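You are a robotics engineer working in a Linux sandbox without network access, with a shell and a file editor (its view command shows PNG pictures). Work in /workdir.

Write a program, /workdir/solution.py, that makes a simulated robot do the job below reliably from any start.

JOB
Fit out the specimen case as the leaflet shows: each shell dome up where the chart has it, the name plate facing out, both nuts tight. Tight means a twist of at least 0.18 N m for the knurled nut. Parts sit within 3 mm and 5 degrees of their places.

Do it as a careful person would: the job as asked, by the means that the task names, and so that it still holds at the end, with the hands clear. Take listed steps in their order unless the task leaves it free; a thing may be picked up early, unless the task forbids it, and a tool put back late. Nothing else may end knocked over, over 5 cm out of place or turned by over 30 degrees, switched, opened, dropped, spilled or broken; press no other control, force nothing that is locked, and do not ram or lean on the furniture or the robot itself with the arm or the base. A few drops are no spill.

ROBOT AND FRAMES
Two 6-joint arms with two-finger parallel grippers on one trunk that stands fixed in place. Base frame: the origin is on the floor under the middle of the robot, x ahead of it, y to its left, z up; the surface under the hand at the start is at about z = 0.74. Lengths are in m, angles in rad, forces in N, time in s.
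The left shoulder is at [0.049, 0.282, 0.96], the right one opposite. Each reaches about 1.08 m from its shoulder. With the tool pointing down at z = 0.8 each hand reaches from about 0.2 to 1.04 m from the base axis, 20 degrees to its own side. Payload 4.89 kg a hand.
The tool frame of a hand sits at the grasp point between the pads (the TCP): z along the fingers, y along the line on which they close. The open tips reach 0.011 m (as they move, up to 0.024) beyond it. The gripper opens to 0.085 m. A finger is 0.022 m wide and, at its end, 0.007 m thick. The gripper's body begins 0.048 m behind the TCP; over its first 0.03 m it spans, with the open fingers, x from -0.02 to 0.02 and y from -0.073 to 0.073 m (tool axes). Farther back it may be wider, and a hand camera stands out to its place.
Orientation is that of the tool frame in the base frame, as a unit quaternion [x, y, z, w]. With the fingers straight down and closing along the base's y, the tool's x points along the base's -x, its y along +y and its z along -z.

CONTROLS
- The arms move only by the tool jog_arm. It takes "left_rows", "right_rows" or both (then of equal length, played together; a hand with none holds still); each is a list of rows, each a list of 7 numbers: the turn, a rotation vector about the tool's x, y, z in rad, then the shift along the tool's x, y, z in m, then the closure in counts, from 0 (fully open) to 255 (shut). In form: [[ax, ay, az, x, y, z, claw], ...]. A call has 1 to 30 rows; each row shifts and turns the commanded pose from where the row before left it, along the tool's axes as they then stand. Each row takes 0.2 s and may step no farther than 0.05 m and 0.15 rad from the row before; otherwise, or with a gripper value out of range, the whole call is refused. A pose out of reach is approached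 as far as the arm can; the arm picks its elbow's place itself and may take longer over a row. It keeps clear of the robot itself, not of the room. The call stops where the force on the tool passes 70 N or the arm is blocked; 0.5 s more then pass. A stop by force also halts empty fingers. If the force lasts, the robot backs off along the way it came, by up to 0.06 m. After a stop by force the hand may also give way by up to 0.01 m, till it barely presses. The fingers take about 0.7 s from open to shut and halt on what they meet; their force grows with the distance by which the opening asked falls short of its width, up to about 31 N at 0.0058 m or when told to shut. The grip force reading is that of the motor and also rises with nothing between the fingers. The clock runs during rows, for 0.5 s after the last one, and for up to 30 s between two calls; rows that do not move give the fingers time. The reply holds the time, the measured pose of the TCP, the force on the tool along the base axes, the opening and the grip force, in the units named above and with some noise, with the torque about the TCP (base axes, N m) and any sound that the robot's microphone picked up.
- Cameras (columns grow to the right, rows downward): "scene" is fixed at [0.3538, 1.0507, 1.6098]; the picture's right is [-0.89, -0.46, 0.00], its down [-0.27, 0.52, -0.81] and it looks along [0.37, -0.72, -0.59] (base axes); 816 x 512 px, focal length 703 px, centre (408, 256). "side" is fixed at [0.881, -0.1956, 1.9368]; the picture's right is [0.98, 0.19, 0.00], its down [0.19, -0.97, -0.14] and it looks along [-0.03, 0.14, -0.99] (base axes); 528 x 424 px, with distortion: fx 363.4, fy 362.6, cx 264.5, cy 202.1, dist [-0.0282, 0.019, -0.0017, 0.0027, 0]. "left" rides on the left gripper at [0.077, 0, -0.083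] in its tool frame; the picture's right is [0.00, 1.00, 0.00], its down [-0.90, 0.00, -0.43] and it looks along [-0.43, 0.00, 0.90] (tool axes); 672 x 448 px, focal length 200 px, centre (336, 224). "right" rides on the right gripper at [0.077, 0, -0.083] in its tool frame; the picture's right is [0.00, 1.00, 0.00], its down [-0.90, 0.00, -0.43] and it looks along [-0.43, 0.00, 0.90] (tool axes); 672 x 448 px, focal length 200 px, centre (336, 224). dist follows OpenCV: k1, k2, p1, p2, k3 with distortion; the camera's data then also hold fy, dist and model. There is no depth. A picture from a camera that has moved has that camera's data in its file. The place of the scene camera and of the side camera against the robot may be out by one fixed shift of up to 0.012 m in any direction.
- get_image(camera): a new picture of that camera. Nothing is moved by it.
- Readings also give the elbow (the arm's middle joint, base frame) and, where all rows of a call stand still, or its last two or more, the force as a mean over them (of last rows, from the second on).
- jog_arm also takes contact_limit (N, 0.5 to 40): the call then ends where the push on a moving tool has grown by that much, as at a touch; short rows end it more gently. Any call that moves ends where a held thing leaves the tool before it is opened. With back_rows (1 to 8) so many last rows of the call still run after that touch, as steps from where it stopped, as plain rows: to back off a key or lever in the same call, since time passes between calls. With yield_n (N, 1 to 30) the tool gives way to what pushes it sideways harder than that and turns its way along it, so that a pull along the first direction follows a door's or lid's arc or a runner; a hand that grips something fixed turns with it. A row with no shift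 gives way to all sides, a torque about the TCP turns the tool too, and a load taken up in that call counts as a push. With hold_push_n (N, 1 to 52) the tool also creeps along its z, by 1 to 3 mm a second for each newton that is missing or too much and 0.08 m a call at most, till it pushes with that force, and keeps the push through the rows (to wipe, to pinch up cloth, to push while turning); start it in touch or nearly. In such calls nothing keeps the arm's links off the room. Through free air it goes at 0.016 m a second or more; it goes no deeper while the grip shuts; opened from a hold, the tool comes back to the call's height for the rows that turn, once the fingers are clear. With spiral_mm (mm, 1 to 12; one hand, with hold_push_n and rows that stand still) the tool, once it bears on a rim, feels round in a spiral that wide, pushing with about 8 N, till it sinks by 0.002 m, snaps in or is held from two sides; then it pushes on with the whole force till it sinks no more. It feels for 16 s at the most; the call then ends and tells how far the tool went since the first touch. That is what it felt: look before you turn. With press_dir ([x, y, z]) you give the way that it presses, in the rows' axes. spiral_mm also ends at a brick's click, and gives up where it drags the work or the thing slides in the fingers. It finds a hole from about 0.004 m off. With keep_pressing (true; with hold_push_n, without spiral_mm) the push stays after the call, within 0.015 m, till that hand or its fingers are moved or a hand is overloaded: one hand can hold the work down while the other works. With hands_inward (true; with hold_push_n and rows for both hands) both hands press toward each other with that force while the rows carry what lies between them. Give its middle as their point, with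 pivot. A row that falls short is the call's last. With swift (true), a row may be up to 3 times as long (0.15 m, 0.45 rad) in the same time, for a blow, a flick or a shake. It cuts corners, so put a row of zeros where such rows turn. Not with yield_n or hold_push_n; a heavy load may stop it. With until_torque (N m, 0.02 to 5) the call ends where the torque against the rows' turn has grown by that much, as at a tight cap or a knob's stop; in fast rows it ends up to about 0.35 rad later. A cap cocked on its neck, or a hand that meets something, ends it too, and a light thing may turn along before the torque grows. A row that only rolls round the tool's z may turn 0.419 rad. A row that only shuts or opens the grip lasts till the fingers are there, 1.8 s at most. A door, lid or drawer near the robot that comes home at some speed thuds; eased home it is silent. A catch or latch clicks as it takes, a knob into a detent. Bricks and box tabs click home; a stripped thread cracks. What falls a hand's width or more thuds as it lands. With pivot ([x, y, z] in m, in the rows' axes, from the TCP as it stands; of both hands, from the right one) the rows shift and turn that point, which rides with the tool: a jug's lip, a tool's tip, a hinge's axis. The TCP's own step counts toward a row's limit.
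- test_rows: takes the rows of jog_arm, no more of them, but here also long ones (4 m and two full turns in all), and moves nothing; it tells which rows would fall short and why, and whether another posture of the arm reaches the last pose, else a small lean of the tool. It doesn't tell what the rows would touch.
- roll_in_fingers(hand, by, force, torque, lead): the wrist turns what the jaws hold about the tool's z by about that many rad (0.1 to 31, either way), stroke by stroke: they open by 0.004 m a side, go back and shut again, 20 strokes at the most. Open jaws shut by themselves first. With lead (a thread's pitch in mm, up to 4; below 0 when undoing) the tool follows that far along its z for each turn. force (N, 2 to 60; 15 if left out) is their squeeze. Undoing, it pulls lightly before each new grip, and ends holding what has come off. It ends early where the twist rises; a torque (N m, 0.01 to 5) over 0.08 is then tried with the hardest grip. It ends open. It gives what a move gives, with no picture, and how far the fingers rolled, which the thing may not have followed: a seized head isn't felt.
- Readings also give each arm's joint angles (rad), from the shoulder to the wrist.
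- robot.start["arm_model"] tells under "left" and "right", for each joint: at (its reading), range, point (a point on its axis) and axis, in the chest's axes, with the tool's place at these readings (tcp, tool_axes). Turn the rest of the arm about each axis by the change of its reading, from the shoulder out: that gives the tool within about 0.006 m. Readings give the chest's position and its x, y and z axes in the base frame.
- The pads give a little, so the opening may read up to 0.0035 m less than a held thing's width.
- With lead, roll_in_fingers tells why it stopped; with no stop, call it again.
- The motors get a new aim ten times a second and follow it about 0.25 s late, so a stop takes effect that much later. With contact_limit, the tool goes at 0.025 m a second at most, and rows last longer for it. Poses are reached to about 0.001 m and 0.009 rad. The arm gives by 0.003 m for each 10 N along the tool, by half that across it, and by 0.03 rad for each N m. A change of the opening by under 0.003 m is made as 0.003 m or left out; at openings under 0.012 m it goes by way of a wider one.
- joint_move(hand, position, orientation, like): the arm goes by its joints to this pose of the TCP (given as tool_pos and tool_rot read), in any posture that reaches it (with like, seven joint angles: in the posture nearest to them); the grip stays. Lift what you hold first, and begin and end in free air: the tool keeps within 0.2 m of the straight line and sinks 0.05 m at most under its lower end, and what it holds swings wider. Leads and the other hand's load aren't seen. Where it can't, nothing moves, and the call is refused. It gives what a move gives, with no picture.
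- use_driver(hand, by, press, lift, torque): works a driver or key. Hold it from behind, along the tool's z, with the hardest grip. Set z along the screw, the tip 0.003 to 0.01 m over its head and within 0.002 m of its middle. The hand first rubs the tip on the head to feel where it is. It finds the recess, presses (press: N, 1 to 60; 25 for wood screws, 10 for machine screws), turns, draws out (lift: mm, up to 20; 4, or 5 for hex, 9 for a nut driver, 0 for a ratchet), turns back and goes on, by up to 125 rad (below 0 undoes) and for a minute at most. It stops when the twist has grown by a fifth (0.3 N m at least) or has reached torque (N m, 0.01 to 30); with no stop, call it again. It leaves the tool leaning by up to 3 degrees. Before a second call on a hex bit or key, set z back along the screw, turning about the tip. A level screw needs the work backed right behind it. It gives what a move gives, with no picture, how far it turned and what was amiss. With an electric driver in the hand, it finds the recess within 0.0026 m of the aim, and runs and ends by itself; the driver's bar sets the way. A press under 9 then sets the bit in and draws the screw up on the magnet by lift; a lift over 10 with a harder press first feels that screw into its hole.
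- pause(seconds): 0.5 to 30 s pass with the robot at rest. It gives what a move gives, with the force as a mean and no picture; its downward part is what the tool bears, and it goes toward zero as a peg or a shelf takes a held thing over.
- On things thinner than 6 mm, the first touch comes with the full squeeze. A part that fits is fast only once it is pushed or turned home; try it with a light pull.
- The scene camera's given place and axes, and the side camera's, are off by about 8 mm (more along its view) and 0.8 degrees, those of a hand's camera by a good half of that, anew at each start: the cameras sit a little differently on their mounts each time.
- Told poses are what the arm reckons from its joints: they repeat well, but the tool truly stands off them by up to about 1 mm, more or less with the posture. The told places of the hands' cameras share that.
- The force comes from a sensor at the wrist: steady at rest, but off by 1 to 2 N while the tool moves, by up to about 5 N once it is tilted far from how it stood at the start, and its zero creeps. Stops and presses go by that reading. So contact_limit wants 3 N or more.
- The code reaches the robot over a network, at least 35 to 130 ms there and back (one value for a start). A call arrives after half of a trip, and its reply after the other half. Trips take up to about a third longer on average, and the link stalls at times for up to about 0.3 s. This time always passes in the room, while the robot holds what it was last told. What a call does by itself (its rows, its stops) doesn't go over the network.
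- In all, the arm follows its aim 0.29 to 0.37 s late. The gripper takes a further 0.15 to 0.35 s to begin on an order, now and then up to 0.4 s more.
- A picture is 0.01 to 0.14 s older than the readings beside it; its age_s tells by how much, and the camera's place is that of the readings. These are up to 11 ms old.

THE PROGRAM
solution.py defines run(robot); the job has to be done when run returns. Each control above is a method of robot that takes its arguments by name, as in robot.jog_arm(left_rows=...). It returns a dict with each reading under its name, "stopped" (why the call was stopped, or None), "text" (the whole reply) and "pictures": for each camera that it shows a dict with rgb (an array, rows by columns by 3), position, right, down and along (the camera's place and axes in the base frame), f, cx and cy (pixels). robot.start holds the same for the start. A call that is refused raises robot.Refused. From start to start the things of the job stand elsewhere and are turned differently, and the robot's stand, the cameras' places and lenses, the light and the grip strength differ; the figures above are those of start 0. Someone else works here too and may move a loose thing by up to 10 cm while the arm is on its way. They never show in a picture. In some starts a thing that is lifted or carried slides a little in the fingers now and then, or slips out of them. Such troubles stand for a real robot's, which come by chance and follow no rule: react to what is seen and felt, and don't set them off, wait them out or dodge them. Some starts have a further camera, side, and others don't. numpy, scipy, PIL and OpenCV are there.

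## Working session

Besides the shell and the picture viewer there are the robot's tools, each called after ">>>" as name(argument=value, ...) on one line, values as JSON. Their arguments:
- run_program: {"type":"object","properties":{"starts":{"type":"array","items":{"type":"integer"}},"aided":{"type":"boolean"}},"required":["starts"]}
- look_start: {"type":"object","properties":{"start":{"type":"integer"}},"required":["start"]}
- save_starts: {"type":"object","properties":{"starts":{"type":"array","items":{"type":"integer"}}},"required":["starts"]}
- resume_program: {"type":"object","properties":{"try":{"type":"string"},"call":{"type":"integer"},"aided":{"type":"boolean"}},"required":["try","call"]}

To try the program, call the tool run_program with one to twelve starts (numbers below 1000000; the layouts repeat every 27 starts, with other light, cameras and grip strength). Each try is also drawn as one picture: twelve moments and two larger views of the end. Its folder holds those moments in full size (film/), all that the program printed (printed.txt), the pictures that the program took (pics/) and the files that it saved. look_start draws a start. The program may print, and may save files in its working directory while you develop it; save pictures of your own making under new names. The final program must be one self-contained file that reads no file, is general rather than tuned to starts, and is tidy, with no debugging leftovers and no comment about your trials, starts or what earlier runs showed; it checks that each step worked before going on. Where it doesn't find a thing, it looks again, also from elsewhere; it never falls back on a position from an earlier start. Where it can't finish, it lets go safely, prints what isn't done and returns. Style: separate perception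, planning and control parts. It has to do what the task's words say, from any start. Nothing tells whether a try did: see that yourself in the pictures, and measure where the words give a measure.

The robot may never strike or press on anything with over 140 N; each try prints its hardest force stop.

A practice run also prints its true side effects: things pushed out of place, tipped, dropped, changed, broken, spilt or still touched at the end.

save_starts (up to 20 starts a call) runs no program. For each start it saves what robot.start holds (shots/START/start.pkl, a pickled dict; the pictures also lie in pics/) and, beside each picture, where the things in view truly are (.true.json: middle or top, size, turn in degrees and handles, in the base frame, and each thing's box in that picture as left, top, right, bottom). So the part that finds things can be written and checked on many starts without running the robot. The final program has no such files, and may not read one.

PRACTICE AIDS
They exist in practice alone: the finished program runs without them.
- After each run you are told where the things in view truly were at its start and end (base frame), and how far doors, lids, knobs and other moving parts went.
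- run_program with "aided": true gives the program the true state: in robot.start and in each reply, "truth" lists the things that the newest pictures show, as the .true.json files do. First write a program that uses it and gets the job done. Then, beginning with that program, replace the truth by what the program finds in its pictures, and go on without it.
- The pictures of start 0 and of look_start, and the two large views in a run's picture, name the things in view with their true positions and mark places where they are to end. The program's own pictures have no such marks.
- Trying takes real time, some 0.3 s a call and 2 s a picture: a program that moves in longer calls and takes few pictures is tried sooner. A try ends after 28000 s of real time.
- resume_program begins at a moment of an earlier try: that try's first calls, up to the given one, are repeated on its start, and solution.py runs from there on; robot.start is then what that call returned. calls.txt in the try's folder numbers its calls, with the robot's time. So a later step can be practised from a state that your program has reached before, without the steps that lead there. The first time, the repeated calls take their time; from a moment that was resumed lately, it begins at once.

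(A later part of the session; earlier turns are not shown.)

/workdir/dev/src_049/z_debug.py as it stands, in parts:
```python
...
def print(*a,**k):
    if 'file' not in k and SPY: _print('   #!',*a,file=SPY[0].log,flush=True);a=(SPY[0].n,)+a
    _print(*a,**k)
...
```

>>> run_program(starts=[296,297,298,299,300,301,302,303,304,305,306,308])

```text
start 296: the program ran to its end; ended at 1325 s after 494 calls; force stops 0; side effects: none; picture: runs/049_start296/film.png
truly, at the start (base frame, m): specimen case middle [0.936, -0.01, 0.767], turned -88.0 degrees; long divider middle [0.788, -0.252, 0.761], turned 3.0 degrees; short divider middle [0.914, -0.351, 0.761], turned -87.0 degrees; short divider middle [0.872, -0.353, 0.761], turned -87.0 degrees; short divider middle [0.83, -0.355, 0.761], turned -87.0 degrees; short divider middle [0.788, -0.357, 0.761], turned -87.0 degrees; name plate middle [0.724, -0.361, 0.762], turned -87.0 degrees; fan scallop middle [0.815, 0.44, 0.746], turned 0.0 degrees; young paua middle [0.986, 0.304, 0.747], turned 97.0 degrees; rock mussel middle [0.675, 0.394, 0.747], turned 167.0 degrees; ribbed cockle middle [0.88, 0.5, 0.748], turned -172.0 degrees; sea urchin middle [0.948, 0.488, 0.75], turned -128.0 degrees; spotted cowrie middle [0.818, 0.313, 0.75], turned -15.0 degrees; turban snail middle [0.655, 0.262, 0.752], turned -8.0 degrees; violet snail middle [0.906, 0.378, 0.75], turned -32.0 degrees; cushion star middle [0.906, 0.291, 0.746], turned -69.0 degrees
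truly, at the end (base frame, m): specimen case middle [0.934, -0.009, 0.767], turned -89.0 degrees; long divider middle [0.937, -0.008, 0.761], turned 91.0 degrees; short divider middle [0.939, -0.106, 0.761], turned 1.0 degrees; short divider middle [0.938, -0.041, 0.761], turned 1.0 degrees; short divider middle [0.936, 0.024, 0.761], turned 1.0 degrees; short divider middle [0.934, 0.089, 0.761], turned 1.0 degrees; name plate middle [0.855, -0.011, 0.762], turned -88.0 degrees; fan scallop middle [0.97, 0.122, 0.754], turned 51.0 degrees; young paua middle [0.972, 0.056, 0.755], turned 89.0 degrees; rock mussel middle [0.974, -0.008, 0.755], turned 92.0 degrees; ribbed cockle middle [0.976, -0.073, 0.756], turned -122.0 degrees; sea urchin middle [0.977, -0.138, 0.758], turned -78.0 degrees; spotted cowrie middle [0.898, 0.12, 0.757], turned -87.0 degrees; turban snail middle [0.9, 0.055, 0.76], turned 42.0 degrees; violet snail middle [0.903, -0.009, 0.758], turned 19.0 degrees; cushion star middle [0.904, -0.077, 0.754], turned -102.0 degrees
second nut: the second nut is not where it was
The case is fitted out.

start 297: the program ran to its end; ended at 1480 s after 586 calls; force stops 0; side effects: none; picture: runs/049_start297/film.png
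truly, at the start (base frame, m): specimen case middle [0.901, -0.05, 0.767], turned -90.0 degrees; long divider middle [0.812, -0.284, 0.761], turned -5.0 degrees; short divider middle [0.922, -0.4, 0.761], turned -95.0 degrees; short divider middle [0.88, -0.396, 0.761], turned -95.0 degrees; short divider middle [0.838, -0.392, 0.761], turned -95.0 degrees; short divider middle [0.796, -0.388, 0.761], turned -95.0 degrees; name plate middle [0.733, -0.382, 0.762], turned -95.0 degrees; fan scallop middle [0.645, 0.409, 0.746], turned -157.0 degrees; young paua middle [0.854, 0.272, 0.747], turned -160.0 degrees; rock mussel middle [0.808, 0.39, 0.747], turned 52.0 degrees; ribbed cockle middle [0.879, 0.18, 0.748], turned 41.0 degrees; sea urchin middle [0.781, 0.246, 0.75], turned 57.0 degrees; spotted cowrie middle [0.654, 0.238, 0.75], turned 173.0 degrees; turban snail middle [0.712, 0.423, 0.752], turned 104.0 degrees; violet snail middle [0.688, 0.299, 0.75], turned -143.0 degrees; cushion star middle [0.914, 0.395, 0.746], turned 99.0 degrees
truly, at the end (base frame, m): specimen case middle [0.9, -0.05, 0.767], turned -90.0 degrees; long divider middle [0.903, -0.049, 0.761], turned 90.0 degrees; short divider middle [0.904, -0.147, 0.761], turned 0.0 degrees; short divider middle [0.903, -0.082, 0.761], turned 0.0 degrees; short divider middle [0.903, -0.017, 0.761], turned 0.0 degrees; short divider middle [0.903, 0.048, 0.761], turned 0.0 degrees; name plate middle [0.822, -0.05, 0.762], turned -90.0 degrees; fan scallop middle [0.939, 0.08, 0.754], turned 118.0 degrees; young paua middle [0.94, 0.016, 0.755], turned -92.0 degrees; rock mussel middle [0.939, -0.049, 0.755], turned 90.0 degrees; ribbed cockle middle [0.94, -0.115, 0.756], turned 52.0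 degrees; sea urchin middle [0.94, -0.18, 0.758], turned 8.0 degrees; spotted cowrie middle [0.868, 0.079, 0.757], turned 92.0 degrees; turban snail middle [0.868, 0.016, 0.76], turned 55.0 degrees; violet snail middle [0.869, -0.051, 0.758], turned 176.0 degrees; cushion star middle [0.867, -0.113, 0.754], turned 140.0 degrees
placing the violet snail: the left hand was stopped in row 9 (left hand): the held thing left the tool; the commanded pose is now the measured one
placing the rock mussel: the left hand was stopped in row 24 (left hand): the held thing left the tool; the commanded pose is now the measured one
placing the young paua: the left hand was stopped in row 18 (left hand): the held thing left the tool; the commanded pose is now the measured one
placing the fan scallop: the left hand was stopped in row 15 (left hand): the held thing left the tool; the commanded pose is now the measured one
second nut: the right hand was stopped in row 21 (right hand): the held thing left the tool; the commanded pose is now the measured one
The case is fitted out.

start 298: the program ran to its end; ended at 1468 s after 588 calls; force stops 0; side effects: none; picture: runs/049_start298/film.png
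truly, at the start (base frame, m): specimen case middle [0.901, -0.15, 0.767], turned -90.0 degrees; long divider middle [0.84, -0.397, 0.761], turned 6.0 degrees; short divider middle [0.97, -0.488, 0.761], turned -84.0 degrees; short divider middle [0.928, -0.493, 0.761], turned -84.0 degrees; short divider middle [0.887, -0.497, 0.761], turned -84.0 degrees; short divider middle [0.845, -0.502, 0.761], turned -84.0 degrees; name plate middle [0.781, -0.509, 0.762], turned -84.0 degrees; fan scallop middle [0.996, 0.308, 0.746], turned -157.0 degrees; young paua middle [0.992, 0.1, 0.747], turned -123.0 degrees; rock mussel middle [0.871, 0.379, 0.747], turned 152.0 degrees; ribbed cockle middle [0.846, 0.278, 0.748], turned -149.0 degrees; sea urchin middle [0.928, 0.115, 0.75], turned 93.0 degrees; spotted cowrie middle [0.744, 0.13, 0.75], turned 136.0 degrees; turban snail middle [0.738, 0.292, 0.752], turned 6.0 degrees; violet snail middle [1.038, -0.055, 0.75], turned 86.0 degrees; cushion star middle [0.835, 0.152, 0.746], turned -178.0 degrees
truly, at the end (base frame, m): specimen case middle [0.9, -0.15, 0.767], turned -89.0 degrees; long divider middle [0.903, -0.15, 0.761], turned 91.0 degrees; short divider middle [0.905, -0.247, 0.761], turned 1.0 degrees; short divider middle [0.904, -0.182, 0.761], turned 1.0 degrees; short divider middle [0.903, -0.117, 0.761], turned 1.0 degrees; short divider middle [0.902, -0.052, 0.761], turned 1.0 degrees; name plate middle [0.822, -0.151, 0.762], turned -89.0 degrees; fan scallop middle [0.936, -0.02, 0.754], turned 160.0 degrees; young paua middle [0.938, -0.085, 0.755], turned -90.0 degrees; rock mussel middle [0.94, -0.149, 0.755], turned 88.0 degrees; ribbed cockle middle [0.94, -0.214, 0.756], turned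 162.0 degrees; sea urchin middle [0.942, -0.279, 0.758], turned 47.0 degrees; spotted cowrie middle [0.866, -0.021, 0.757], turned 92.0 degrees; turban snail middle [0.866, -0.085, 0.76], turned -42.0 degrees; violet snail middle [0.869, -0.151, 0.758], turned 39.0 degrees; cushion star middle [0.868, -0.215, 0.754], turned 151.0 degrees
placing the spotted cowrie: the left hand missed its grip
placing the sea urchin: the left hand was stopped in row 7 (left hand): the held thing left the tool; the commanded pose is now the measured one
placing the ribbed cockle: the ribbed cockle is not where it was
The case is fitted out.

start 299: the program ran to its end; ended at 1363 s after 497 calls; force stops 0; side effects: none; picture: runs/049_start299/film.png
truly, at the start (base frame, m): specimen case middle [0.9, 0.038, 0.767], turned -89.0 degrees; long divider middle [0.829, -0.192, 0.761], turned -1.0 degrees; short divider middle [0.948, -0.299, 0.761], turned -91.0 degrees; short divider middle [0.906, -0.298, 0.761], turned -91.0 degrees; short divider middle [0.864, -0.298, 0.761], turned -91.0 degrees; short divider middle [0.822, -0.297, 0.761], turned -91.0 degrees; name plate middle [0.758, -0.296, 0.762], turned -91.0 degrees; fan scallop middle [0.832, 0.301, 0.746], turned -50.0 degrees; young paua middle [0.973, 0.528, 0.747], turned 84.0 degrees; rock mussel middle [0.735, 0.327, 0.747], turned 79.0 degrees; ribbed cockle middle [0.706, 0.589, 0.748], turned -23.0 degrees; sea urchin middle [0.883, 0.39, 0.75], turned -26.0 degrees; spotted cowrie middle [0.821, 0.537, 0.75], turned -81.0 degrees; turban snail middle [0.956, 0.322, 0.752], turned 134.0 degrees; violet snail middle [0.886, 0.477, 0.75], turned 77.0 degrees; cushion star middle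 [0.657, 0.284, 0.746], turned -45.0 degrees
truly, at the end (base frame, m): specimen case middle [0.9, 0.038, 0.767], turned -89.0 degrees; long divider middle [0.903, 0.039, 0.761], turned 91.0 degrees; short divider middle [0.904, -0.059, 0.761], turned 1.0 degrees; short divider middle [0.903, 0.006, 0.761], turned 1.0 degrees; short divider middle [0.903, 0.071, 0.761], turned 1.0 degrees; short divider middle [0.902, 0.136, 0.761], turned 1.0 degrees; name plate middle [0.822, 0.038, 0.762], turned -89.0 degrees; fan scallop middle [0.938, 0.169, 0.754], turned -99.0 degrees; young paua middle [0.938, 0.105, 0.755], turned 89.0 degrees; rock mussel middle [0.939, 0.039, 0.755], turned 91.0 degrees; ribbed cockle middle [0.94, -0.027, 0.756], turned -71.0 degrees; sea urchin middle [0.941, -0.091, 0.758], turned -75.0 degrees; spotted cowrie middle [0.867, 0.168, 0.757], turned -89.0 degrees; turban snail middle [0.869, 0.103, 0.76], turned 86.0 degrees; violet snail middle [0.868, 0.038, 0.758], turned 28.0 degrees; cushion star middle [0.871, -0.028, 0.754], turned -5.0 degrees
placing the sea urchin: the left hand missed its grip
placing the sea urchin: the sea urchin is not where it was
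The case is fitted out.

start 300: the program ran to its end; ended at 1294 s after 451 calls; force stops 0; side effects: none; picture: runs/049_start300/film.png
truly, at the start (base frame, m): specimen case middle [0.913, 0.0, 0.767], turned -91.0 degrees; long divider middle [0.838, -0.249, 0.761], turned 3.0 degrees; short divider middle [0.963, -0.348, 0.761], turned -87.0 degrees; short divider middle [0.921, -0.35, 0.761], turned -87.0 degrees; short divider middle [0.879, -0.352, 0.761], turned -87.0 degrees; short divider middle [0.837, -0.355, 0.761], turned -87.0 degrees; name plate middle [0.773, -0.358, 0.762], turned -87.0 degrees; fan scallop middle [0.97, 0.245, 0.746], turned -179.0 degrees; young paua middle [0.906, 0.374, 0.747], turned 143.0 degrees; rock mussel middle [0.773, 0.24, 0.747], turned -173.0 degrees; ribbed cockle middle [0.63, 0.293, 0.748], turned -43.0 degrees; sea urchin middle [0.79, 0.423, 0.75], turned 64.0 degrees; spotted cowrie middle [0.894, 0.25, 0.75], turned -155.0 degrees; turban snail middle [0.933, 0.453, 0.752], turned 3.0 degrees; violet snail middle [0.692, 0.326, 0.75], turned 60.0 degrees; cushion star middle [0.822, 0.321, 0.746], turned 49.0 degrees
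truly, at the end (base frame, m): specimen case middle [0.913, 0.001, 0.767], turned -91.0 degrees; long divider middle [0.916, 0.001, 0.761], turned 89.0 degrees; short divider middle [0.915, -0.097, 0.761], turned -1.0 degrees; short divider middle [0.916, -0.031, 0.761], turned -1.0 degrees; short divider middle [0.917, 0.034, 0.761], turned -1.0 degrees; short divider middle [0.917, 0.099, 0.761], turned -1.0 degrees; name plate middle [0.835, 0.003, 0.762], turned -91.0 degrees; fan scallop middle [0.954, 0.129, 0.754], turned 127.0 degrees; young paua middle [0.953, 0.066, 0.755], turned 90.0 degrees; rock mussel middle [0.953, 0.0, 0.755], turned -90.0 degrees; ribbed cockle middle [0.952, -0.065, 0.756], turned -92.0 degrees; sea urchin middle [0.951, -0.13, 0.758], turned 15.0 degrees; spotted cowrie middle [0.883, 0.131, 0.757], turned -91.0 degrees; turban snail middle [0.883, 0.066, 0.76], turned -46.0 degrees; violet snail middle [0.881, 0.0, 0.758], turned 10.0 degrees; cushion star middle [0.882, -0.063, 0.754], turned 5.0 degrees
The case is fitted out.

start 301: the program ran to its end; ended at 1361 s after 496 calls; force stops 0; side effects: none; picture: runs/049_start301/film.png
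truly, at the start (base frame, m): specimen case middle [0.896, -0.08, 0.767], turned -90.0 degrees; long divider middle [0.835, -0.322, 0.761], turned 6.0 degrees; short divider middle [0.966, -0.413, 0.761], turned -84.0 degrees; short divider middle [0.924, -0.418, 0.761], turned -84.0 degrees; short divider middle [0.882, -0.422, 0.761], turned -84.0 degrees; short divider middle [0.841, -0.427, 0.761], turned -84.0 degrees; name plate middle [0.777, -0.434, 0.762], turned -84.0 degrees; fan scallop middle [0.755, 0.323, 0.746], turned 87.0 degrees; young paua middle [0.973, 0.175, 0.747], turned 2.0 degrees; rock mussel middle [0.926, 0.453, 0.747], turned 52.0 degrees; ribbed cockle middle [0.817, 0.244, 0.748], turned -69.0 degrees; sea urchin middle [0.659, 0.268, 0.75], turned 76.0 degrees; spotted cowrie middle [0.715, 0.191, 0.75], turned -13.0 degrees; turban snail middle [0.904, 0.209, 0.752], turned 18.0 degrees; violet snail middle [0.855, 0.3, 0.75], turned 179.0 degrees; cushion star middle [0.972, 0.306, 0.746], turned -101.0 degrees
truly, at the end (base frame, m): specimen case middle [0.896, -0.081, 0.767], turned -90.0 degrees; long divider middle [0.9, -0.081, 0.761], turned 90.0 degrees; short divider middle [0.899, -0.178, 0.761], turned 0.0 degrees; short divider middle [0.899, -0.113, 0.761], turned 0.0 degrees; short divider middle [0.9, -0.048, 0.761], turned 0.0 degrees; short divider middle [0.9, 0.017, 0.761], turned 0.0 degrees; name plate middle [0.818, -0.08, 0.762], turned -90.0 degrees; fan scallop middle [0.936, 0.048, 0.754], turned 38.0 degrees; young paua middle [0.936, -0.014, 0.755], turned 91.0 degrees; rock mussel middle [0.936, -0.08, 0.755], turned 89.0 degrees; ribbed cockle middle [0.935, -0.147, 0.756], turned -117.0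 degrees; sea urchin middle [0.936, -0.211, 0.758], turned 26.0 degrees; spotted cowrie middle [0.866, 0.048, 0.757], turned -87.0 degrees; turban snail middle [0.865, -0.016, 0.76], turned -31.0 degrees; violet snail middle [0.864, -0.081, 0.758], turned -141.0 degrees; cushion star middle [0.866, -0.147, 0.754], turned -5.0 degrees
placing the cushion star: the left hand was stopped in row 25 (left hand): the held thing left the tool; the commanded pose is now the measured one
The case is fitted out.

start 302: the program ran to its end; ended at 1357 s after 505 calls; force stops 0; side effects: none; picture: runs/049_start302/film.png
truly, at the start (base frame, m): specimen case middle [0.926, -0.141, 0.767], turned 95.0 degrees; long divider middle [0.825, -0.424, 0.761], turned -17.0 degrees; short divider middle [0.909, -0.56, 0.761], turned -107.0 degrees; short divider middle [0.868, -0.547, 0.761], turned -107.0 degrees; short divider middle [0.828, -0.535, 0.761], turned -107.0 degrees; short divider middle [0.788, -0.522, 0.761], turned -107.0 degrees; name plate middle [0.727, -0.503, 0.762], turned -107.0 degrees; fan scallop middle [0.796, 0.269, 0.746], turned 9.0 degrees; young paua middle [0.874, 0.189, 0.747], turned -36.0 degrees; rock mussel middle [0.975, 0.206, 0.747], turned 173.0 degrees; ribbed cockle middle [0.647, 0.166, 0.748], turned -47.0 degrees; sea urchin middle [0.865, 0.092, 0.75], turned 119.0 degrees; spotted cowrie middle [0.721, 0.187, 0.75], turned -162.0 degrees; turban snail middle [0.799, 0.153, 0.752], turned -163.0 degrees; violet snail middle [0.789, 0.342, 0.75], turned 34.0 degrees; cushion star middle [0.712, 0.25, 0.746], turned 123.0 degrees
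truly, at the end (base frame, m): specimen case middle [0.925, -0.141, 0.767], turned 95.0 degrees; long divider middle [0.921, -0.141, 0.761], turned 95.0 degrees; short divider middle [0.93, -0.238, 0.761], turned 5.0 degrees; short divider middle [0.924, -0.174, 0.761], turned 5.0 degrees; short divider middle [0.918, -0.109, 0.761], turned 5.0 degrees; short divider middle [0.912, -0.044, 0.761], turned 5.0 degrees; name plate middle [1.003, -0.134, 0.762], turned 95.0 degrees; fan scallop middle [0.9, -0.274, 0.754], turned -36.0 degrees; young paua middle [0.892, -0.21, 0.755], turned -83.0 degrees; rock mussel middle [0.886, -0.144, 0.755], turned 96.0 degrees; ribbed cockle middle [0.88, -0.081, 0.756], turned -90.0 degrees; sea urchin middle [0.873, -0.016, 0.758], turned 76.0 degrees; spotted cowrie middle [0.969, -0.268, 0.757], turned -87.0 degrees; turban snail middle [0.963, -0.203, 0.76], turned 154.0 degrees; violet snail middle [0.957, -0.138, 0.758], turned -10.0 degrees; cushion star middle [0.949, -0.072, 0.754], turned 118.0 degrees
The case is fitted out.

start 303: the program ran to its end; ended at 1365 s after 502 calls; force stops 0; side effects: none; picture: runs/049_start303/film.png
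truly, at the start (base frame, m): specimen case middle [0.927, -0.124, 0.767], turned 86.0 degrees; long divider middle [0.846, -0.356, 0.761], turned -1.0 degrees; short divider middle [0.965, -0.463, 0.761], turned -91.0 degrees; short divider middle [0.923, -0.462, 0.761], turned -91.0 degrees; short divider middle [0.881, -0.462, 0.761], turned -91.0 degrees; short divider middle [0.839, -0.461, 0.761], turned -91.0 degrees; name plate middle [0.775, -0.46, 0.762], turned -91.0 degrees; fan scallop middle [0.861, 0.304, 0.746], turned 88.0 degrees; young paua middle [0.663, 0.17, 0.747], turned 79.0 degrees; rock mussel middle [0.773, 0.217, 0.747], turned -156.0 degrees; ribbed cockle middle [0.827, 0.457, 0.748], turned -83.0 degrees; sea urchin middle [0.968, 0.249, 0.75], turned 62.0 degrees; spotted cowrie middle [0.758, 0.123, 0.75], turned 157.0 degrees; turban snail middle [0.915, 0.339, 0.752], turned -175.0 degrees; violet snail middle [0.792, 0.317, 0.75], turned 28.0 degrees; cushion star middle [0.862, 0.183, 0.746], turned -87.0 degrees
truly, at the end (base frame, m): specimen case middle [0.926, -0.124, 0.767], turned 86.0 degrees; long divider middle [0.923, -0.123, 0.761], turned 86.0 degrees; short divider middle [0.917, -0.22, 0.761], turned -4.0 degrees; short divider middle [0.921, -0.155, 0.761], turned -4.0 degrees; short divider middle [0.925, -0.091, 0.761], turned -4.0 degrees; short divider middle [0.929, -0.026, 0.761], turned -4.0 degrees; name plate middle [1.004, -0.128, 0.762], turned 86.0 degrees; fan scallop middle [0.879, -0.25, 0.754], turned 133.0 degrees; young paua middle [0.883, -0.185, 0.755], turned 86.0 degrees; rock mussel middle [0.887, -0.121, 0.755], turned -94.0 degrees; ribbed cockle middle [0.892, -0.057, 0.756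], turned -38.0 degrees; sea urchin middle [0.896, 0.009, 0.758], turned 110.0 degrees; spotted cowrie middle [0.95, -0.254, 0.757], turned 88.0 degrees; turban snail middle [0.955, -0.19, 0.76], turned -130.0 degrees; violet snail middle [0.958, -0.126, 0.758], turned 73.0 degrees; cushion star middle [0.964, -0.061, 0.754], turned -46.0 degrees
The case is fitted out.

start 304: the program ran to its end; ended at 1360 s after 493 calls; force stops 0; side effects: none; picture: runs/049_start304/film.png
truly, at the start (base frame, m): specimen case middle [0.911, -0.024, 0.767], turned -91.0 degrees; long divider middle [0.852, -0.278, 0.761], turned -1.0 degrees; short divider middle [0.969, -0.386, 0.761], turned -91.0 degrees; short divider middle [0.927, -0.385, 0.761], turned -91.0 degrees; short divider middle [0.885, -0.384, 0.761], turned -91.0 degrees; short divider middle [0.843, -0.383, 0.761], turned -91.0 degrees; name plate middle [0.779, -0.381, 0.762], turned -91.0 degrees; fan scallop middle [1.013, 0.204, 0.746], turned -109.0 degrees; young paua middle [0.758, 0.402, 0.747], turned -155.0 degrees; rock mussel middle [0.841, 0.239, 0.747], turned -100.0 degrees; ribbed cockle middle [0.972, 0.474, 0.748], turned -53.0 degrees; sea urchin middle [0.762, 0.32, 0.75], turned 149.0 degrees; spotted cowrie middle [0.908, 0.302, 0.75], turned 37.0 degrees; turban snail middle [0.859, 0.4, 0.752], turned -17.0 degrees; violet snail middle [1.001, 0.313, 0.75], turned -67.0 degrees; cushion star middle [0.654, 0.373, 0.746], turned 86.0 degrees
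truly, at the end (base frame, m): specimen case middle [0.911, -0.026, 0.767], turned -91.0 degrees; long divider middle [0.914, -0.025, 0.761], turned 89.0 degrees; short divider middle [0.913, -0.123, 0.761], turned -1.0 degrees; short divider middle [0.914, -0.058, 0.761], turned -1.0 degrees; short divider middle [0.914, 0.007, 0.761], turned -1.0 degrees; short divider middle [0.915, 0.072, 0.761], turned -1.0 degrees; name plate middle [0.832, -0.024, 0.762], turned -90.0 degrees; fan scallop middle [0.951, 0.104, 0.754], turned -146.0 degrees; young paua middle [0.951, 0.038, 0.755], turned -91.0 degrees; rock mussel middle [0.949, -0.026, 0.755], turned -90.0 degrees; ribbed cockle middle [0.948, -0.091, 0.756], turned -104.0 degrees; sea urchin middle [0.949, -0.156, 0.758], turned 99.0 degrees; spotted cowrie middle [0.88, 0.105, 0.757], turned 90.0 degrees; turban snail middle [0.879, 0.039, 0.76], turned -67.0 degrees; violet snail middle [0.879, -0.025, 0.758], turned -121.0 degrees; cushion star middle [0.88, -0.09, 0.754], turned 40.0 degrees
The case is fitted out.

start 305: the program ran to its end; ended at 1322 s after 490 calls; force stops 0; side effects: none; picture: runs/049_start305/film.png
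truly, at the start (base frame, m): specimen case middle [0.914, -0.111, 0.767], turned -89.0 degrees; long divider middle [0.83, -0.34, 0.761], turned -8.0 degrees; short divider middle [0.934, -0.461, 0.761], turned -98.0 degrees; short divider middle [0.893, -0.455, 0.761], turned -98.0 degrees; short divider middle [0.851, -0.449, 0.761], turned -98.0 degrees; short divider middle [0.81, -0.444, 0.761], turned -98.0 degrees; name plate middle [0.746, -0.435, 0.762], turned -98.0 degrees; fan scallop middle [0.689, 0.349, 0.746], turned 165.0 degrees; young paua middle [0.761, 0.165, 0.747], turned 137.0 degrees; rock mussel middle [0.669, 0.136, 0.747], turned 47.0 degrees; ribbed cockle middle [0.835, 0.259, 0.748], turned 174.0 degrees; sea urchin middle [0.884, 0.185, 0.75], turned -171.0 degrees; spotted cowrie middle [0.788, 0.398, 0.75], turned -16.0 degrees; turban snail middle [0.75, 0.248, 0.752], turned 55.0 degrees; violet snail middle [0.663, 0.268, 0.75], turned 117.0 degrees; cushion star middle [0.942, 0.121, 0.746], turned -106.0 degrees
truly, at the end (base frame, m): specimen case middle [0.912, -0.111, 0.767], turned -88.0 degrees; long divider middle [0.915, -0.111, 0.761], turned 92.0 degrees; short divider middle [0.918, -0.208, 0.761], turned 2.0 degrees; short divider middle [0.916, -0.143, 0.761], turned 2.0 degrees; short divider middle [0.914, -0.079, 0.761], turned 2.0 degrees; short divider middle [0.912, -0.014, 0.761], turned 2.0 degrees; name plate middle [0.834, -0.113, 0.762], turned -88.0 degrees; fan scallop middle [0.947, 0.02, 0.754], turned 118.0 degrees; young paua middle [0.949, -0.045, 0.755], turned 91.0 degrees; rock mussel middle [0.951, -0.11, 0.755], turned 91.0 degrees; ribbed cockle middle [0.953, -0.175, 0.756], turned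 127.0 degrees; sea urchin middle [0.955, -0.241, 0.758], turned 142.0 degrees; spotted cowrie middle [0.875, 0.017, 0.757], turned -85.0 degrees; turban snail middle [0.877, -0.047, 0.76], turned 8.0 degrees; violet snail middle [0.879, -0.113, 0.758], turned 70.0 degrees; cushion star middle [0.883, -0.179, 0.754], turned -75.0 degrees
The case is fitted out.

start 306: the program ran to its end; ended at 1437 s after 532 calls; force stops 0; side effects: none; picture: runs/049_start306/film.png
truly, at the start (base frame, m): specimen case middle [0.916, -0.066, 0.767], turned -92.0 degrees; long divider middle [0.853, -0.335, 0.761], turned -15.0 degrees; short divider middle [0.941, -0.468, 0.761], turned -105.0 degrees; short divider middle [0.9, -0.457, 0.761], turned -105.0 degrees; short divider middle [0.86, -0.446, 0.761], turned -105.0 degrees; short divider middle [0.819, -0.435, 0.761], turned -105.0 degrees; name plate middle [0.758, -0.418, 0.762], turned -105.0 degrees; fan scallop middle [0.927, 0.273, 0.746], turned -52.0 degrees; young paua middle [0.775, 0.46, 0.747], turned 179.0 degrees; rock mussel middle [0.745, 0.324, 0.747], turned -29.0 degrees; ribbed cockle middle [0.996, 0.267, 0.748], turned 79.0 degrees; sea urchin middle [0.91, 0.204, 0.75], turned -169.0 degrees; spotted cowrie middle [0.673, 0.205, 0.75], turned 154.0 degrees; turban snail middle [0.747, 0.222, 0.752], turned -16.0 degrees; violet snail middle [0.672, 0.36, 0.75], turned 67.0 degrees; cushion star middle [0.904, 0.341, 0.746], turned -99.0 degrees
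truly, at the end (base frame, m): specimen case middle [0.916, -0.066, 0.767], turned -92.0 degrees; long divider middle [0.919, -0.065, 0.761], turned 88.0 degrees; short divider middle [0.917, -0.163, 0.761], turned -1.0 degrees; short divider middle [0.919, -0.098, 0.761], turned -2.0 degrees; short divider middle [0.921, -0.033, 0.761], turned -1.0 degrees; short divider middle [0.922, 0.032, 0.761], turned -1.0 degrees; name plate middle [0.838, -0.063, 0.762], turned -92.0 degrees; fan scallop middle [0.958, 0.064, 0.754], turned -40.0 degrees; young paua middle [0.956, -0.001, 0.755], turned 90.0 degrees; rock mussel middle [0.955, -0.066, 0.755], turned -94.0 degrees; ribbed cockle middle [0.953, -0.133, 0.756], turned 39.0 degrees; sea urchin middle [0.953, -0.197, 0.758], turned 140.0 degrees; spotted cowrie middle [0.888, 0.065, 0.757], turned -90.0 degrees; turban snail middle [0.885, 0.0, 0.76], turned -67.0 degrees; violet snail middle [0.884, -0.065, 0.758], turned 17.0 degrees; cushion star middle [0.884, -0.132, 0.754], turned -79.0 degrees
placing the spotted cowrie: the left hand was stopped in row 17 (left hand): the held thing left the tool; the commanded pose is now the measured one
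The case is fitted out.

start 308: the program ran to its end; ended at 1353 s after 488 calls; force stops 0; side effects: none; picture: runs/049_start308/film.png
truly, at the start (base frame, m): specimen case middle [0.916, -0.016, 0.767], turned 93.0 degrees; long divider middle [0.826, -0.238, 0.761], turned 1.0 degrees; short divider middle [0.948, -0.341, 0.761], turned -89.0 degrees; short divider middle [0.906, -0.342, 0.761], turned -89.0 degrees; short divider middle [0.864, -0.342, 0.761], turned -89.0 degrees; short divider middle [0.822, -0.343, 0.761], turned -89.0 degrees; name plate middle [0.758, -0.344, 0.762], turned -89.0 degrees; fan scallop middle [0.964, 0.33, 0.746], turned -178.0 degrees; young paua middle [1.044, 0.223, 0.747], turned 127.0 degrees; rock mussel middle [0.644, 0.315, 0.747], turned 93.0 degrees; ribbed cockle middle [0.662, 0.476, 0.748], turned -137.0 degrees; sea urchin middle [0.795, 0.448, 0.75], turned -55.0 degrees; spotted cowrie middle [0.667, 0.205, 0.75], turned -167.0 degrees; turban snail middle [0.872, 0.487, 0.752], turned 140.0 degrees; violet snail middle [0.734, 0.269, 0.75], turned 106.0 degrees; cushion star middle [0.837, 0.237, 0.746], turned 130.0 degrees
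truly, at the end (base frame, m): specimen case middle [0.913, -0.016, 0.767], turned 93.0 degrees; long divider middle [0.909, -0.016, 0.761], turned 93.0 degrees; short divider middle [0.914, -0.113, 0.761], turned 3.0 degrees; short divider middle [0.911, -0.048, 0.761], turned 3.0 degrees; short divider middle [0.907, 0.017, 0.761], turned 3.0 degrees; short divider middle [0.904, 0.082, 0.761], turned 3.0 degrees; name plate middle [0.991, -0.013, 0.762], turned 93.0 degrees; fan scallop middle [0.881, -0.149, 0.754], turned 134.0 degrees; young paua middle [0.877, -0.082, 0.755], turned 90.0 degrees; rock mussel middle [0.874, -0.017, 0.755], turned 93.0 degrees; ribbed cockle middle [0.871, 0.047, 0.756], turned 177.0 degrees; sea urchin middle [0.867, 0.112, 0.758], turned -101.0 degrees; spotted cowrie middle [0.952, -0.144, 0.757], turned -88.0 degrees; turban snail middle [0.948, -0.08, 0.76], turned 94.0 degrees; violet snail middle [0.944, -0.014, 0.758], turned 61.0 degrees; cushion star middle [0.94, 0.051, 0.754], turned 177.0 degrees
case: the right hand was stopped in row 11 (right hand): the held thing left the tool; the commanded pose is now the measured one
The case is fitted out.
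```

```bash
cd /workdir/dev; cat lastpics.py; ls /workdir/runs | grep 049; ls /workdir/runs/049_start296* ; cat chk48.py | head -80
```

```text
import cv2,glob,numpy as np,sys
ims=[]
for r in sorted(glob.glob(f'../runs/{sys.argv[1]}_start*')):
    f=sorted(glob.glob(r+'/pics/*.png'),key=lambda f:int(f.split('/')[-1].split('_')[0]))[-1]
    im=cv2.imread(f)[::-1,::-1][int(sys.argv[2]):int(sys.argv[3]),50:622];im=np.ascontiguousarray(cv2.resize(im,None,fx=1.1,fy=1.1,interpolation=cv2.INTER_CUBIC))
    cv2.putText(im,r[-3:],(4,20),0,.7,(0,255,255),2);ims.append(im)
while len(ims)%3: ims.append(ims[0]*0)
cv2.imwrite('/workdir/v/a.png',np.vstack([np.hstack(ims[i:i+3]) for i in range(0,len(ims),3)]))
049_start296
049_start297
049_start298
049_start299
049_start300
049_start301
049_start302
049_start303
049_start304
049_start305
049_start306
049_start308
calls.txt
film
film.png
pics
printed.txt
solution.py
from off import *
# order: long, 4 shorts, plate, scallop, paua, mussel, cockle, urchin, cowrie, turban, violet, star  (x y z yaw, mm/deg); first entry case yaw
D={284:"-103|928 -62 761 77|906 -156 761 -13|921 -93 761 -13|936 -30 761 -13|950 34 761 -13|849 -44 762 -103|993 57 754 -46|978 -7 755 -103|963 -70 755 -102|950 -133 756 91|934 -195 758 -87|923 72 757 -102|909 11 760 -124|893 -54 758 -157|880 -116 754 90",
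285:"-90|913 -150 761 90|912 -247 761 0|912 -182 761 0|913 -118 761 0|913 -53 761 0|831 -150 762 -90|950 -21 754 -128|949 -86 755 90|948 -150 755 88|949 -216 756 7|947 -281 758 158|879 -21 757 91|880 -85 760 -158|878 -150 758 -30|877 -217 754 -77",
286:"-96|930 -65 761 84|919 -162 761 -6|926 -97 761 -6|934 -32 761 -6|941 32 761 -6|848 -56 762 -96|979 61 754 -60|972 -5 755 -95|965 -69 755 84|956 -132 756 -140|951 -196 758 62|909 68 757 84|902 3 760 -119|895 -61 758 98|889 -127 754 -47",
287:"-90|937 -119 761 90|937 -217 761 0|936 -152 761 0|936 -87 761 0|936 -22 761 0|854 -120 762 -90|972 10 754 -52|972 -55 755 90|972 -121 755 -89|972 -185 756 -38|972 -250 758 22|900 9 757 -90|901 -54 760 -125|901 -120 758 25|899 -184 754 139",
288:"-83|917 -41 761 97|928 -138 761 7|920 -73 761 7|913 -9 761 7|905 56 761 7|835 -51 762 -83|935 91 754 153|944 28 755 95|952 -37 755 96|960 -102 756 39|967 -166 758 107|866 83 757 98|874 19 760 87|883 -46 758 -134|891 -110 754 -35",
289:"-88|939 -79 761 92|942 -176 761 2|940 -111 761 1|938 -46 761 2|937 19 761 2|858 -81 762 -88|971 54 754 157|972 -14 755 -88|976 -77 755 92|978 -143 756 -45|979 -207 758 -19|900 50 757 -89|903 -15 760 -131|905 -80 758 -149|908 -143 754 32",
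290:"-87|916 -41 761 -86|922 -138 761 3|918 -73 761 4|914 -8 761 3|910 57 761 3|835 -46 762 -87|945 90 754 -78|948 26 755 95|953 -40 755 94|956 -104 756 43|960 -169 758 -130|874 86 757 -87|877 21 760 14|881 -44 758 110|885 -106 754 71",
291:"-97|914 -58 761 83|902 -155 761 -7|910 -90 761 -7|918 -26 761 -7|926 39 761 -7|833 -48 762 -97|965 67 754 -172|958 3 755 82|950 -62 755 -97|941 -127 756 138|935 -193 758 32|896 75 757 82|888 10 760 -127|880 -54 758 177|871 -117 754 106",
292:"-95|915 -3 761 85|906 -100 761 -5|912 -36 761 -5|918 29 761 -5|924 94 761 -5|833 4 762 -95|962 121 754 -125|956 58 755 -95|950 -7 755 -95|944 -73 756 136|937 -138 758 34|891 129 757 85|885 65 760 -56|880 -1 758 165|874 -66 754 -47",
293:"-94|922 -55 761 86|915 -153 761 -4|919 -88 761 -4|924 -23 761 -4|929 42 761 -4|840 -49 762 -94|967 72 754 114|961 7 755 -94|958 -57 755 -92|953 -123 756 112|949 -188 758 47|896 76 757 -94|891 11 760 25|888 -53 758 -161|880 -117 754 135",
294:"-90|908 -59 761 90|908 -157 761 0|907 -92 761 0|908 -27 761 0|907 38 761 0|826 -60 762 -90|942 72 754 -70|943 7 755 88|943 -59 755 90|944 -124 756 -83|945 -188 758 143|872 70 757 92|872 6 760 173|873 -58 758 43|870 -123 754 139",
295:"-91|940 55 761 89|939 -43 761 -1|940 22 761 -1|941 87 761 -1|942 152 761 -1|858 56 762 -91|978 185 754 76|977 120 755 89|977 53 755 89|976 -12 756 32|975 -76 758 -129|908 185 757 89|907 121 760 67|907 55 758 -81|905 -8 754 66"}
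def check(D):
  for s,t in D.items():
    cy,*rows=t.split('|');rows=np.array([r.split() for r in rows],float);cy=float(cy)*DEG
    mid=rows[:5,:2].mean(0);d=rows[4,:2]-rows[1,:2]+(rows[3,:2]-rows[2,:2])/3;yaw=cy+wrap(np.arctan2(d[1],d[0])-cy,np.pi)
    C=flat(*mid*MM,yaw,TABLE);o=[]
    for name,r in zip(['plate']+list(SHELLS),rows[5:]):
        seat=SEAT_PLATE if name=='plate' else cell_seat(name);P=flat(*r[:2]*MM,r[3]*DEG)
        if name=='cushion star': 
            sh=SHELLS[name];pts=apply(flat(0,0,0),np.c_[sh.outline(1,200),np.zeros(200)])[:,:2];hub=P@flat(*-(pts.min(0)+pts.max(0))/2)
            o.append('star %.1f/hub %.1f'%(distance(P,C@seat)/MM,distance(hub,C@seat)/MM));continue
        a=wrap(r[3]*DEG-yaw,2*np.pi if name=='plate' else np.pi)/DEG
        o.append('%s %.1f'%(name.split()[-1][:4],distance(P,C@seat)/MM)+(' %+.0f°'%a if name=='plate' or SHELLS[name].oblong else ''))
    print(s,' | '.join(o))
if __name__=='__main__': check(D)
```

```bash
cd /workdir/dev; python3 lastpics.py 049 95 448; ls -la /workdir/v/a.png /workdir/solution.py; wc /workdir/solution.py
```

```text
-rw-r--r-- 1 agent agent  121171 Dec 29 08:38 /workdir/solution.py
-rw-r--r-- 1 agent agent 4150731 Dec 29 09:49 /workdir/v/a.png
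  2491  14887 121171 /workdir/solution.py
```

View /workdir/v/a.png

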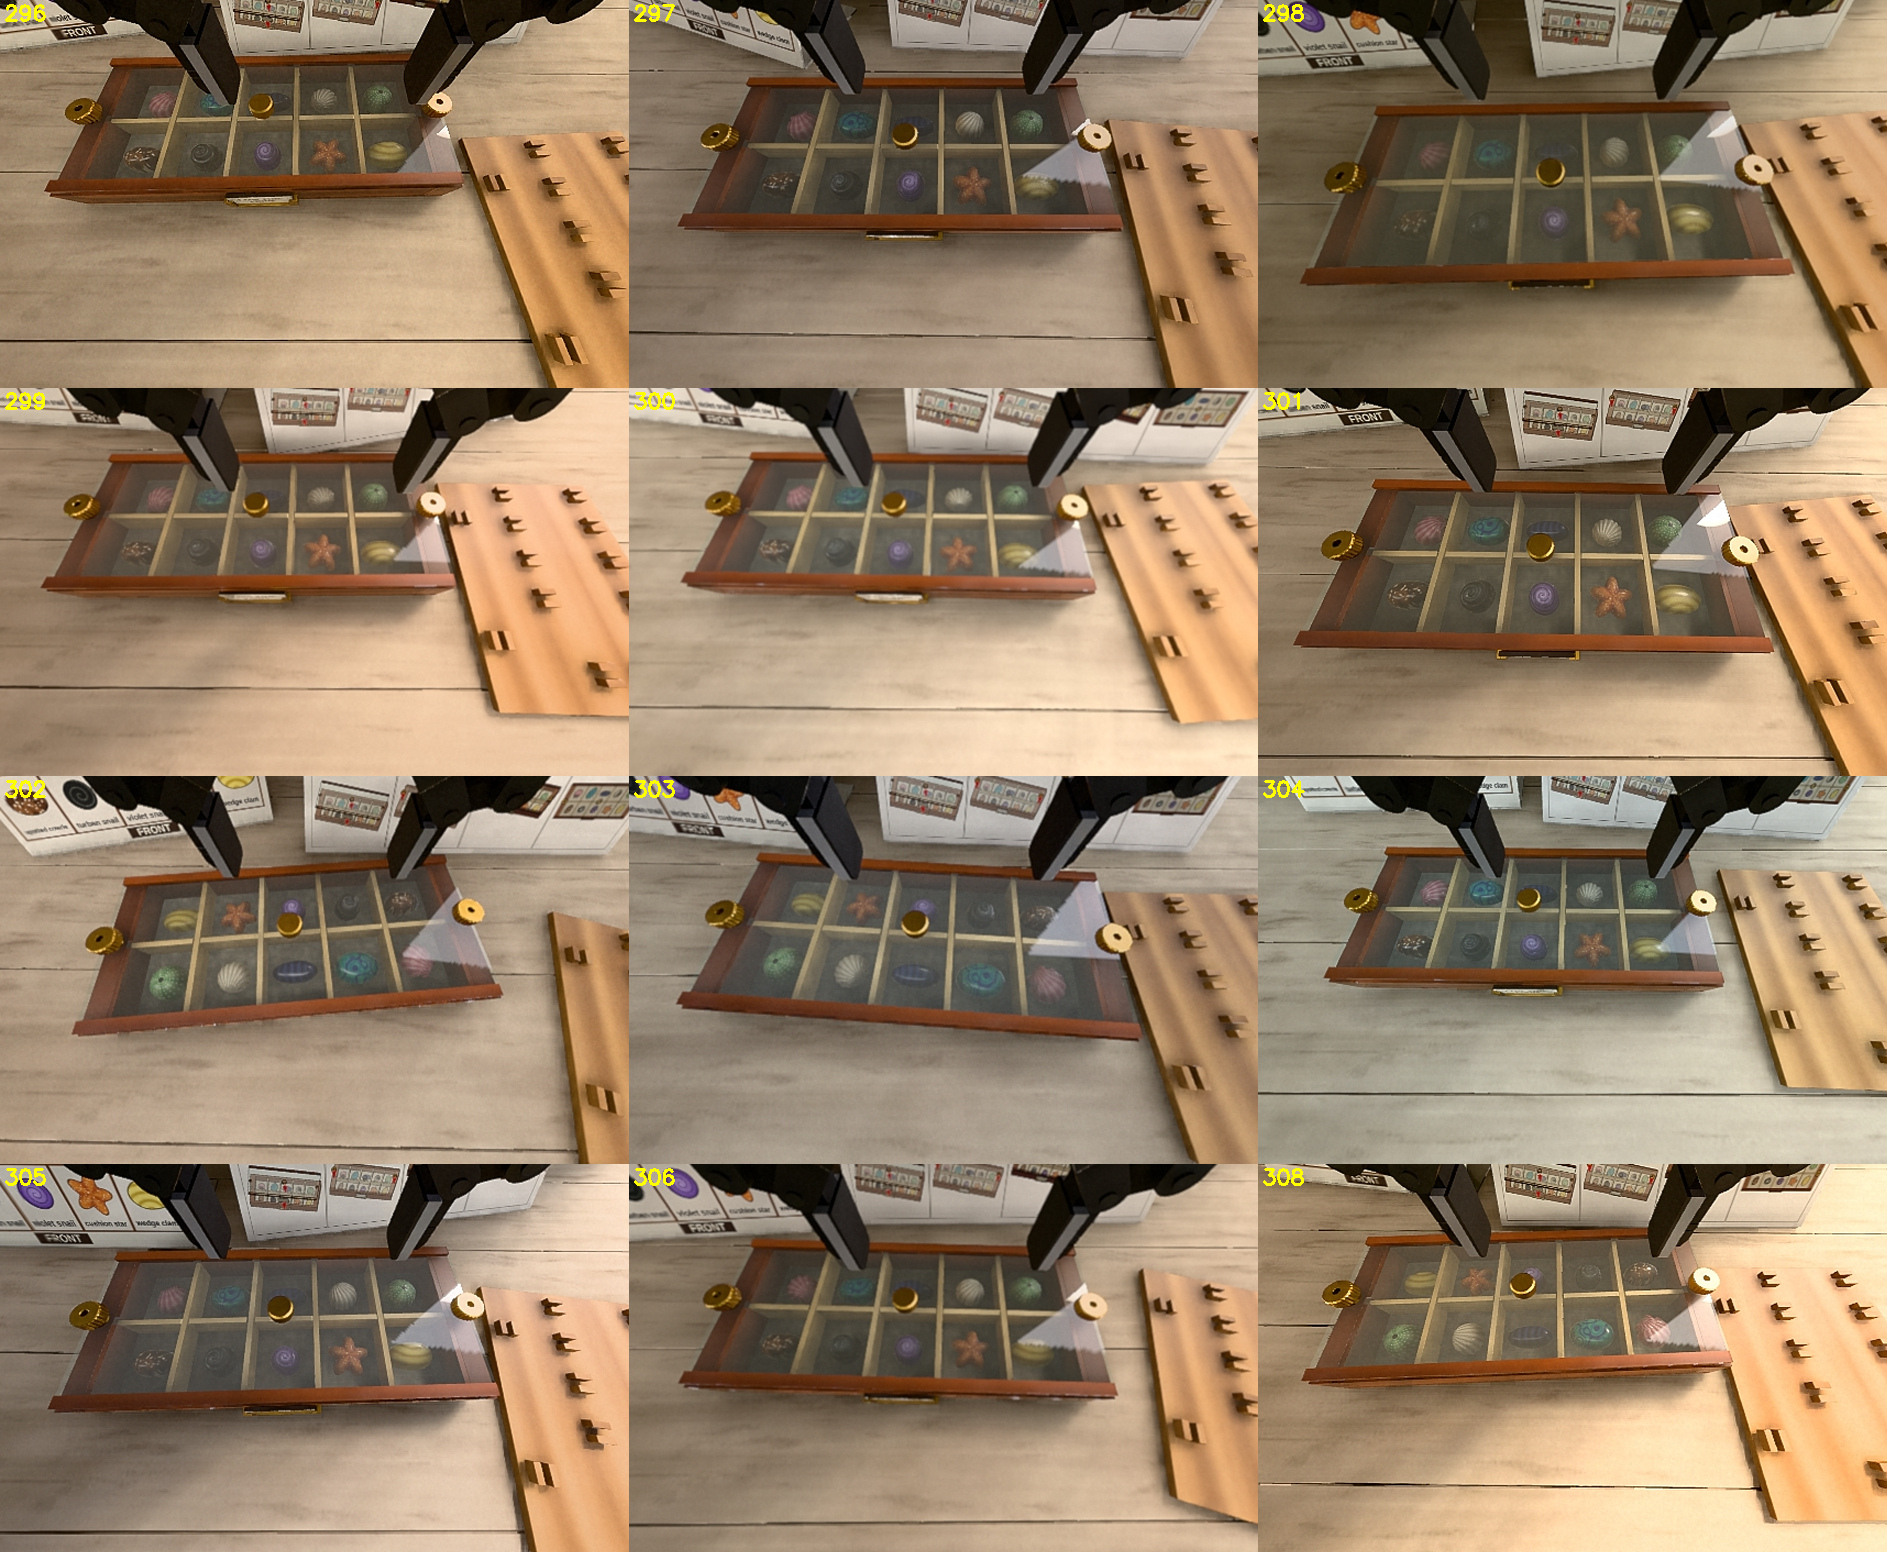

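```bash
cd /workdir; for d in runs/049_start*; do cmp $d/solution.py solution.py && echo same; echo "== $d"; tail -n 22 $d/printed.txt | cut -c1-220; done | head -230
```

```text
same
== runs/049_start296
second nut: the second nut is not where it was
The case is fitted out.
same
== runs/049_start297
placing the violet snail: the left hand was stopped in row 9 (left hand): the held thing left the tool; the commanded pose is now the measured one
placing the rock mussel: the left hand was stopped in row 24 (left hand): the held thing left the tool; the commanded pose is now the measured one
placing the young paua: the left hand was stopped in row 18 (left hand): the held thing left the tool; the commanded pose is now the measured one
placing the fan scallop: the left hand was stopped in row 15 (left hand): the held thing left the tool; the commanded pose is now the measured one
second nut: the right hand was stopped in row 21 (right hand): the held thing left the tool; the commanded pose is now the measured one
The case is fitted out.
same
== runs/049_start298
placing the spotted cowrie: the left hand missed its grip
placing the sea urchin: the left hand was stopped in row 7 (left hand): the held thing left the tool; the commanded pose is now the measured one
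placing the ribbed cockle: the ribbed cockle is not where it was
The case is fitted out.
same
== runs/049_start299
placing the sea urchin: the left hand missed its grip
placing the sea urchin: the sea urchin is not where it was
The case is fitted out.
same
== runs/049_start300
The case is fitted out.
same
== runs/049_start301
placing the cushion star: the left hand was stopped in row 25 (left hand): the held thing left the tool; the commanded pose is now the measured one
The case is fitted out.
same
== runs/049_start302
The case is fitted out.
same
== runs/049_start303
The case is fitted out.
same
== runs/049_start304
The case is fitted out.
same
== runs/049_start305
The case is fitted out.
same
== runs/049_start306
placing the spotted cowrie: the left hand was stopped in row 17 (left hand): the held thing left the tool; the commanded pose is now the measured one
The case is fitted out.
same
== runs/049_start308
case: the right hand was stopped in row 11 (right hand): the held thing left the tool; the commanded pose is now the measured one
The case is fitted out.
```

```bash
cd /workdir; ls runs/049_start302/film; ls runs/049_start302/pics | tail -5; python3 -c "
import cv2
print(cv2.imread('runs/049_start302/film.png').shape)"; tail -n 12 runs/049_start302/calls.txt | cut -c1-250
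```

```text
00_0s.png
01_40s.png
02_81s.png
03_138s.png
04_206s.png
05_286s.png
06_403s.png
07_567s.png
08_738s.png
09_918s.png
10_1152s.png
11_1357s.png
539_right.png
553_right.json
553_right.png
562_right.json
562_right.png
(1000, 1280, 3)
494 1331.6 s jog_arm
495 1331.7 s get_image
496 1334.2 s jog_arm
497 1337.1 s jog_arm
498 1338.4 s jog_arm
499 1344.7 s jog_arm
500 1348.2 s jog_arm
501 1349.9 s jog_arm
502 1350.8 s jog_arm
503 1353.0 s jog_arm
504 1353.1 s get_image
505 1356.9 s jog_arm
```

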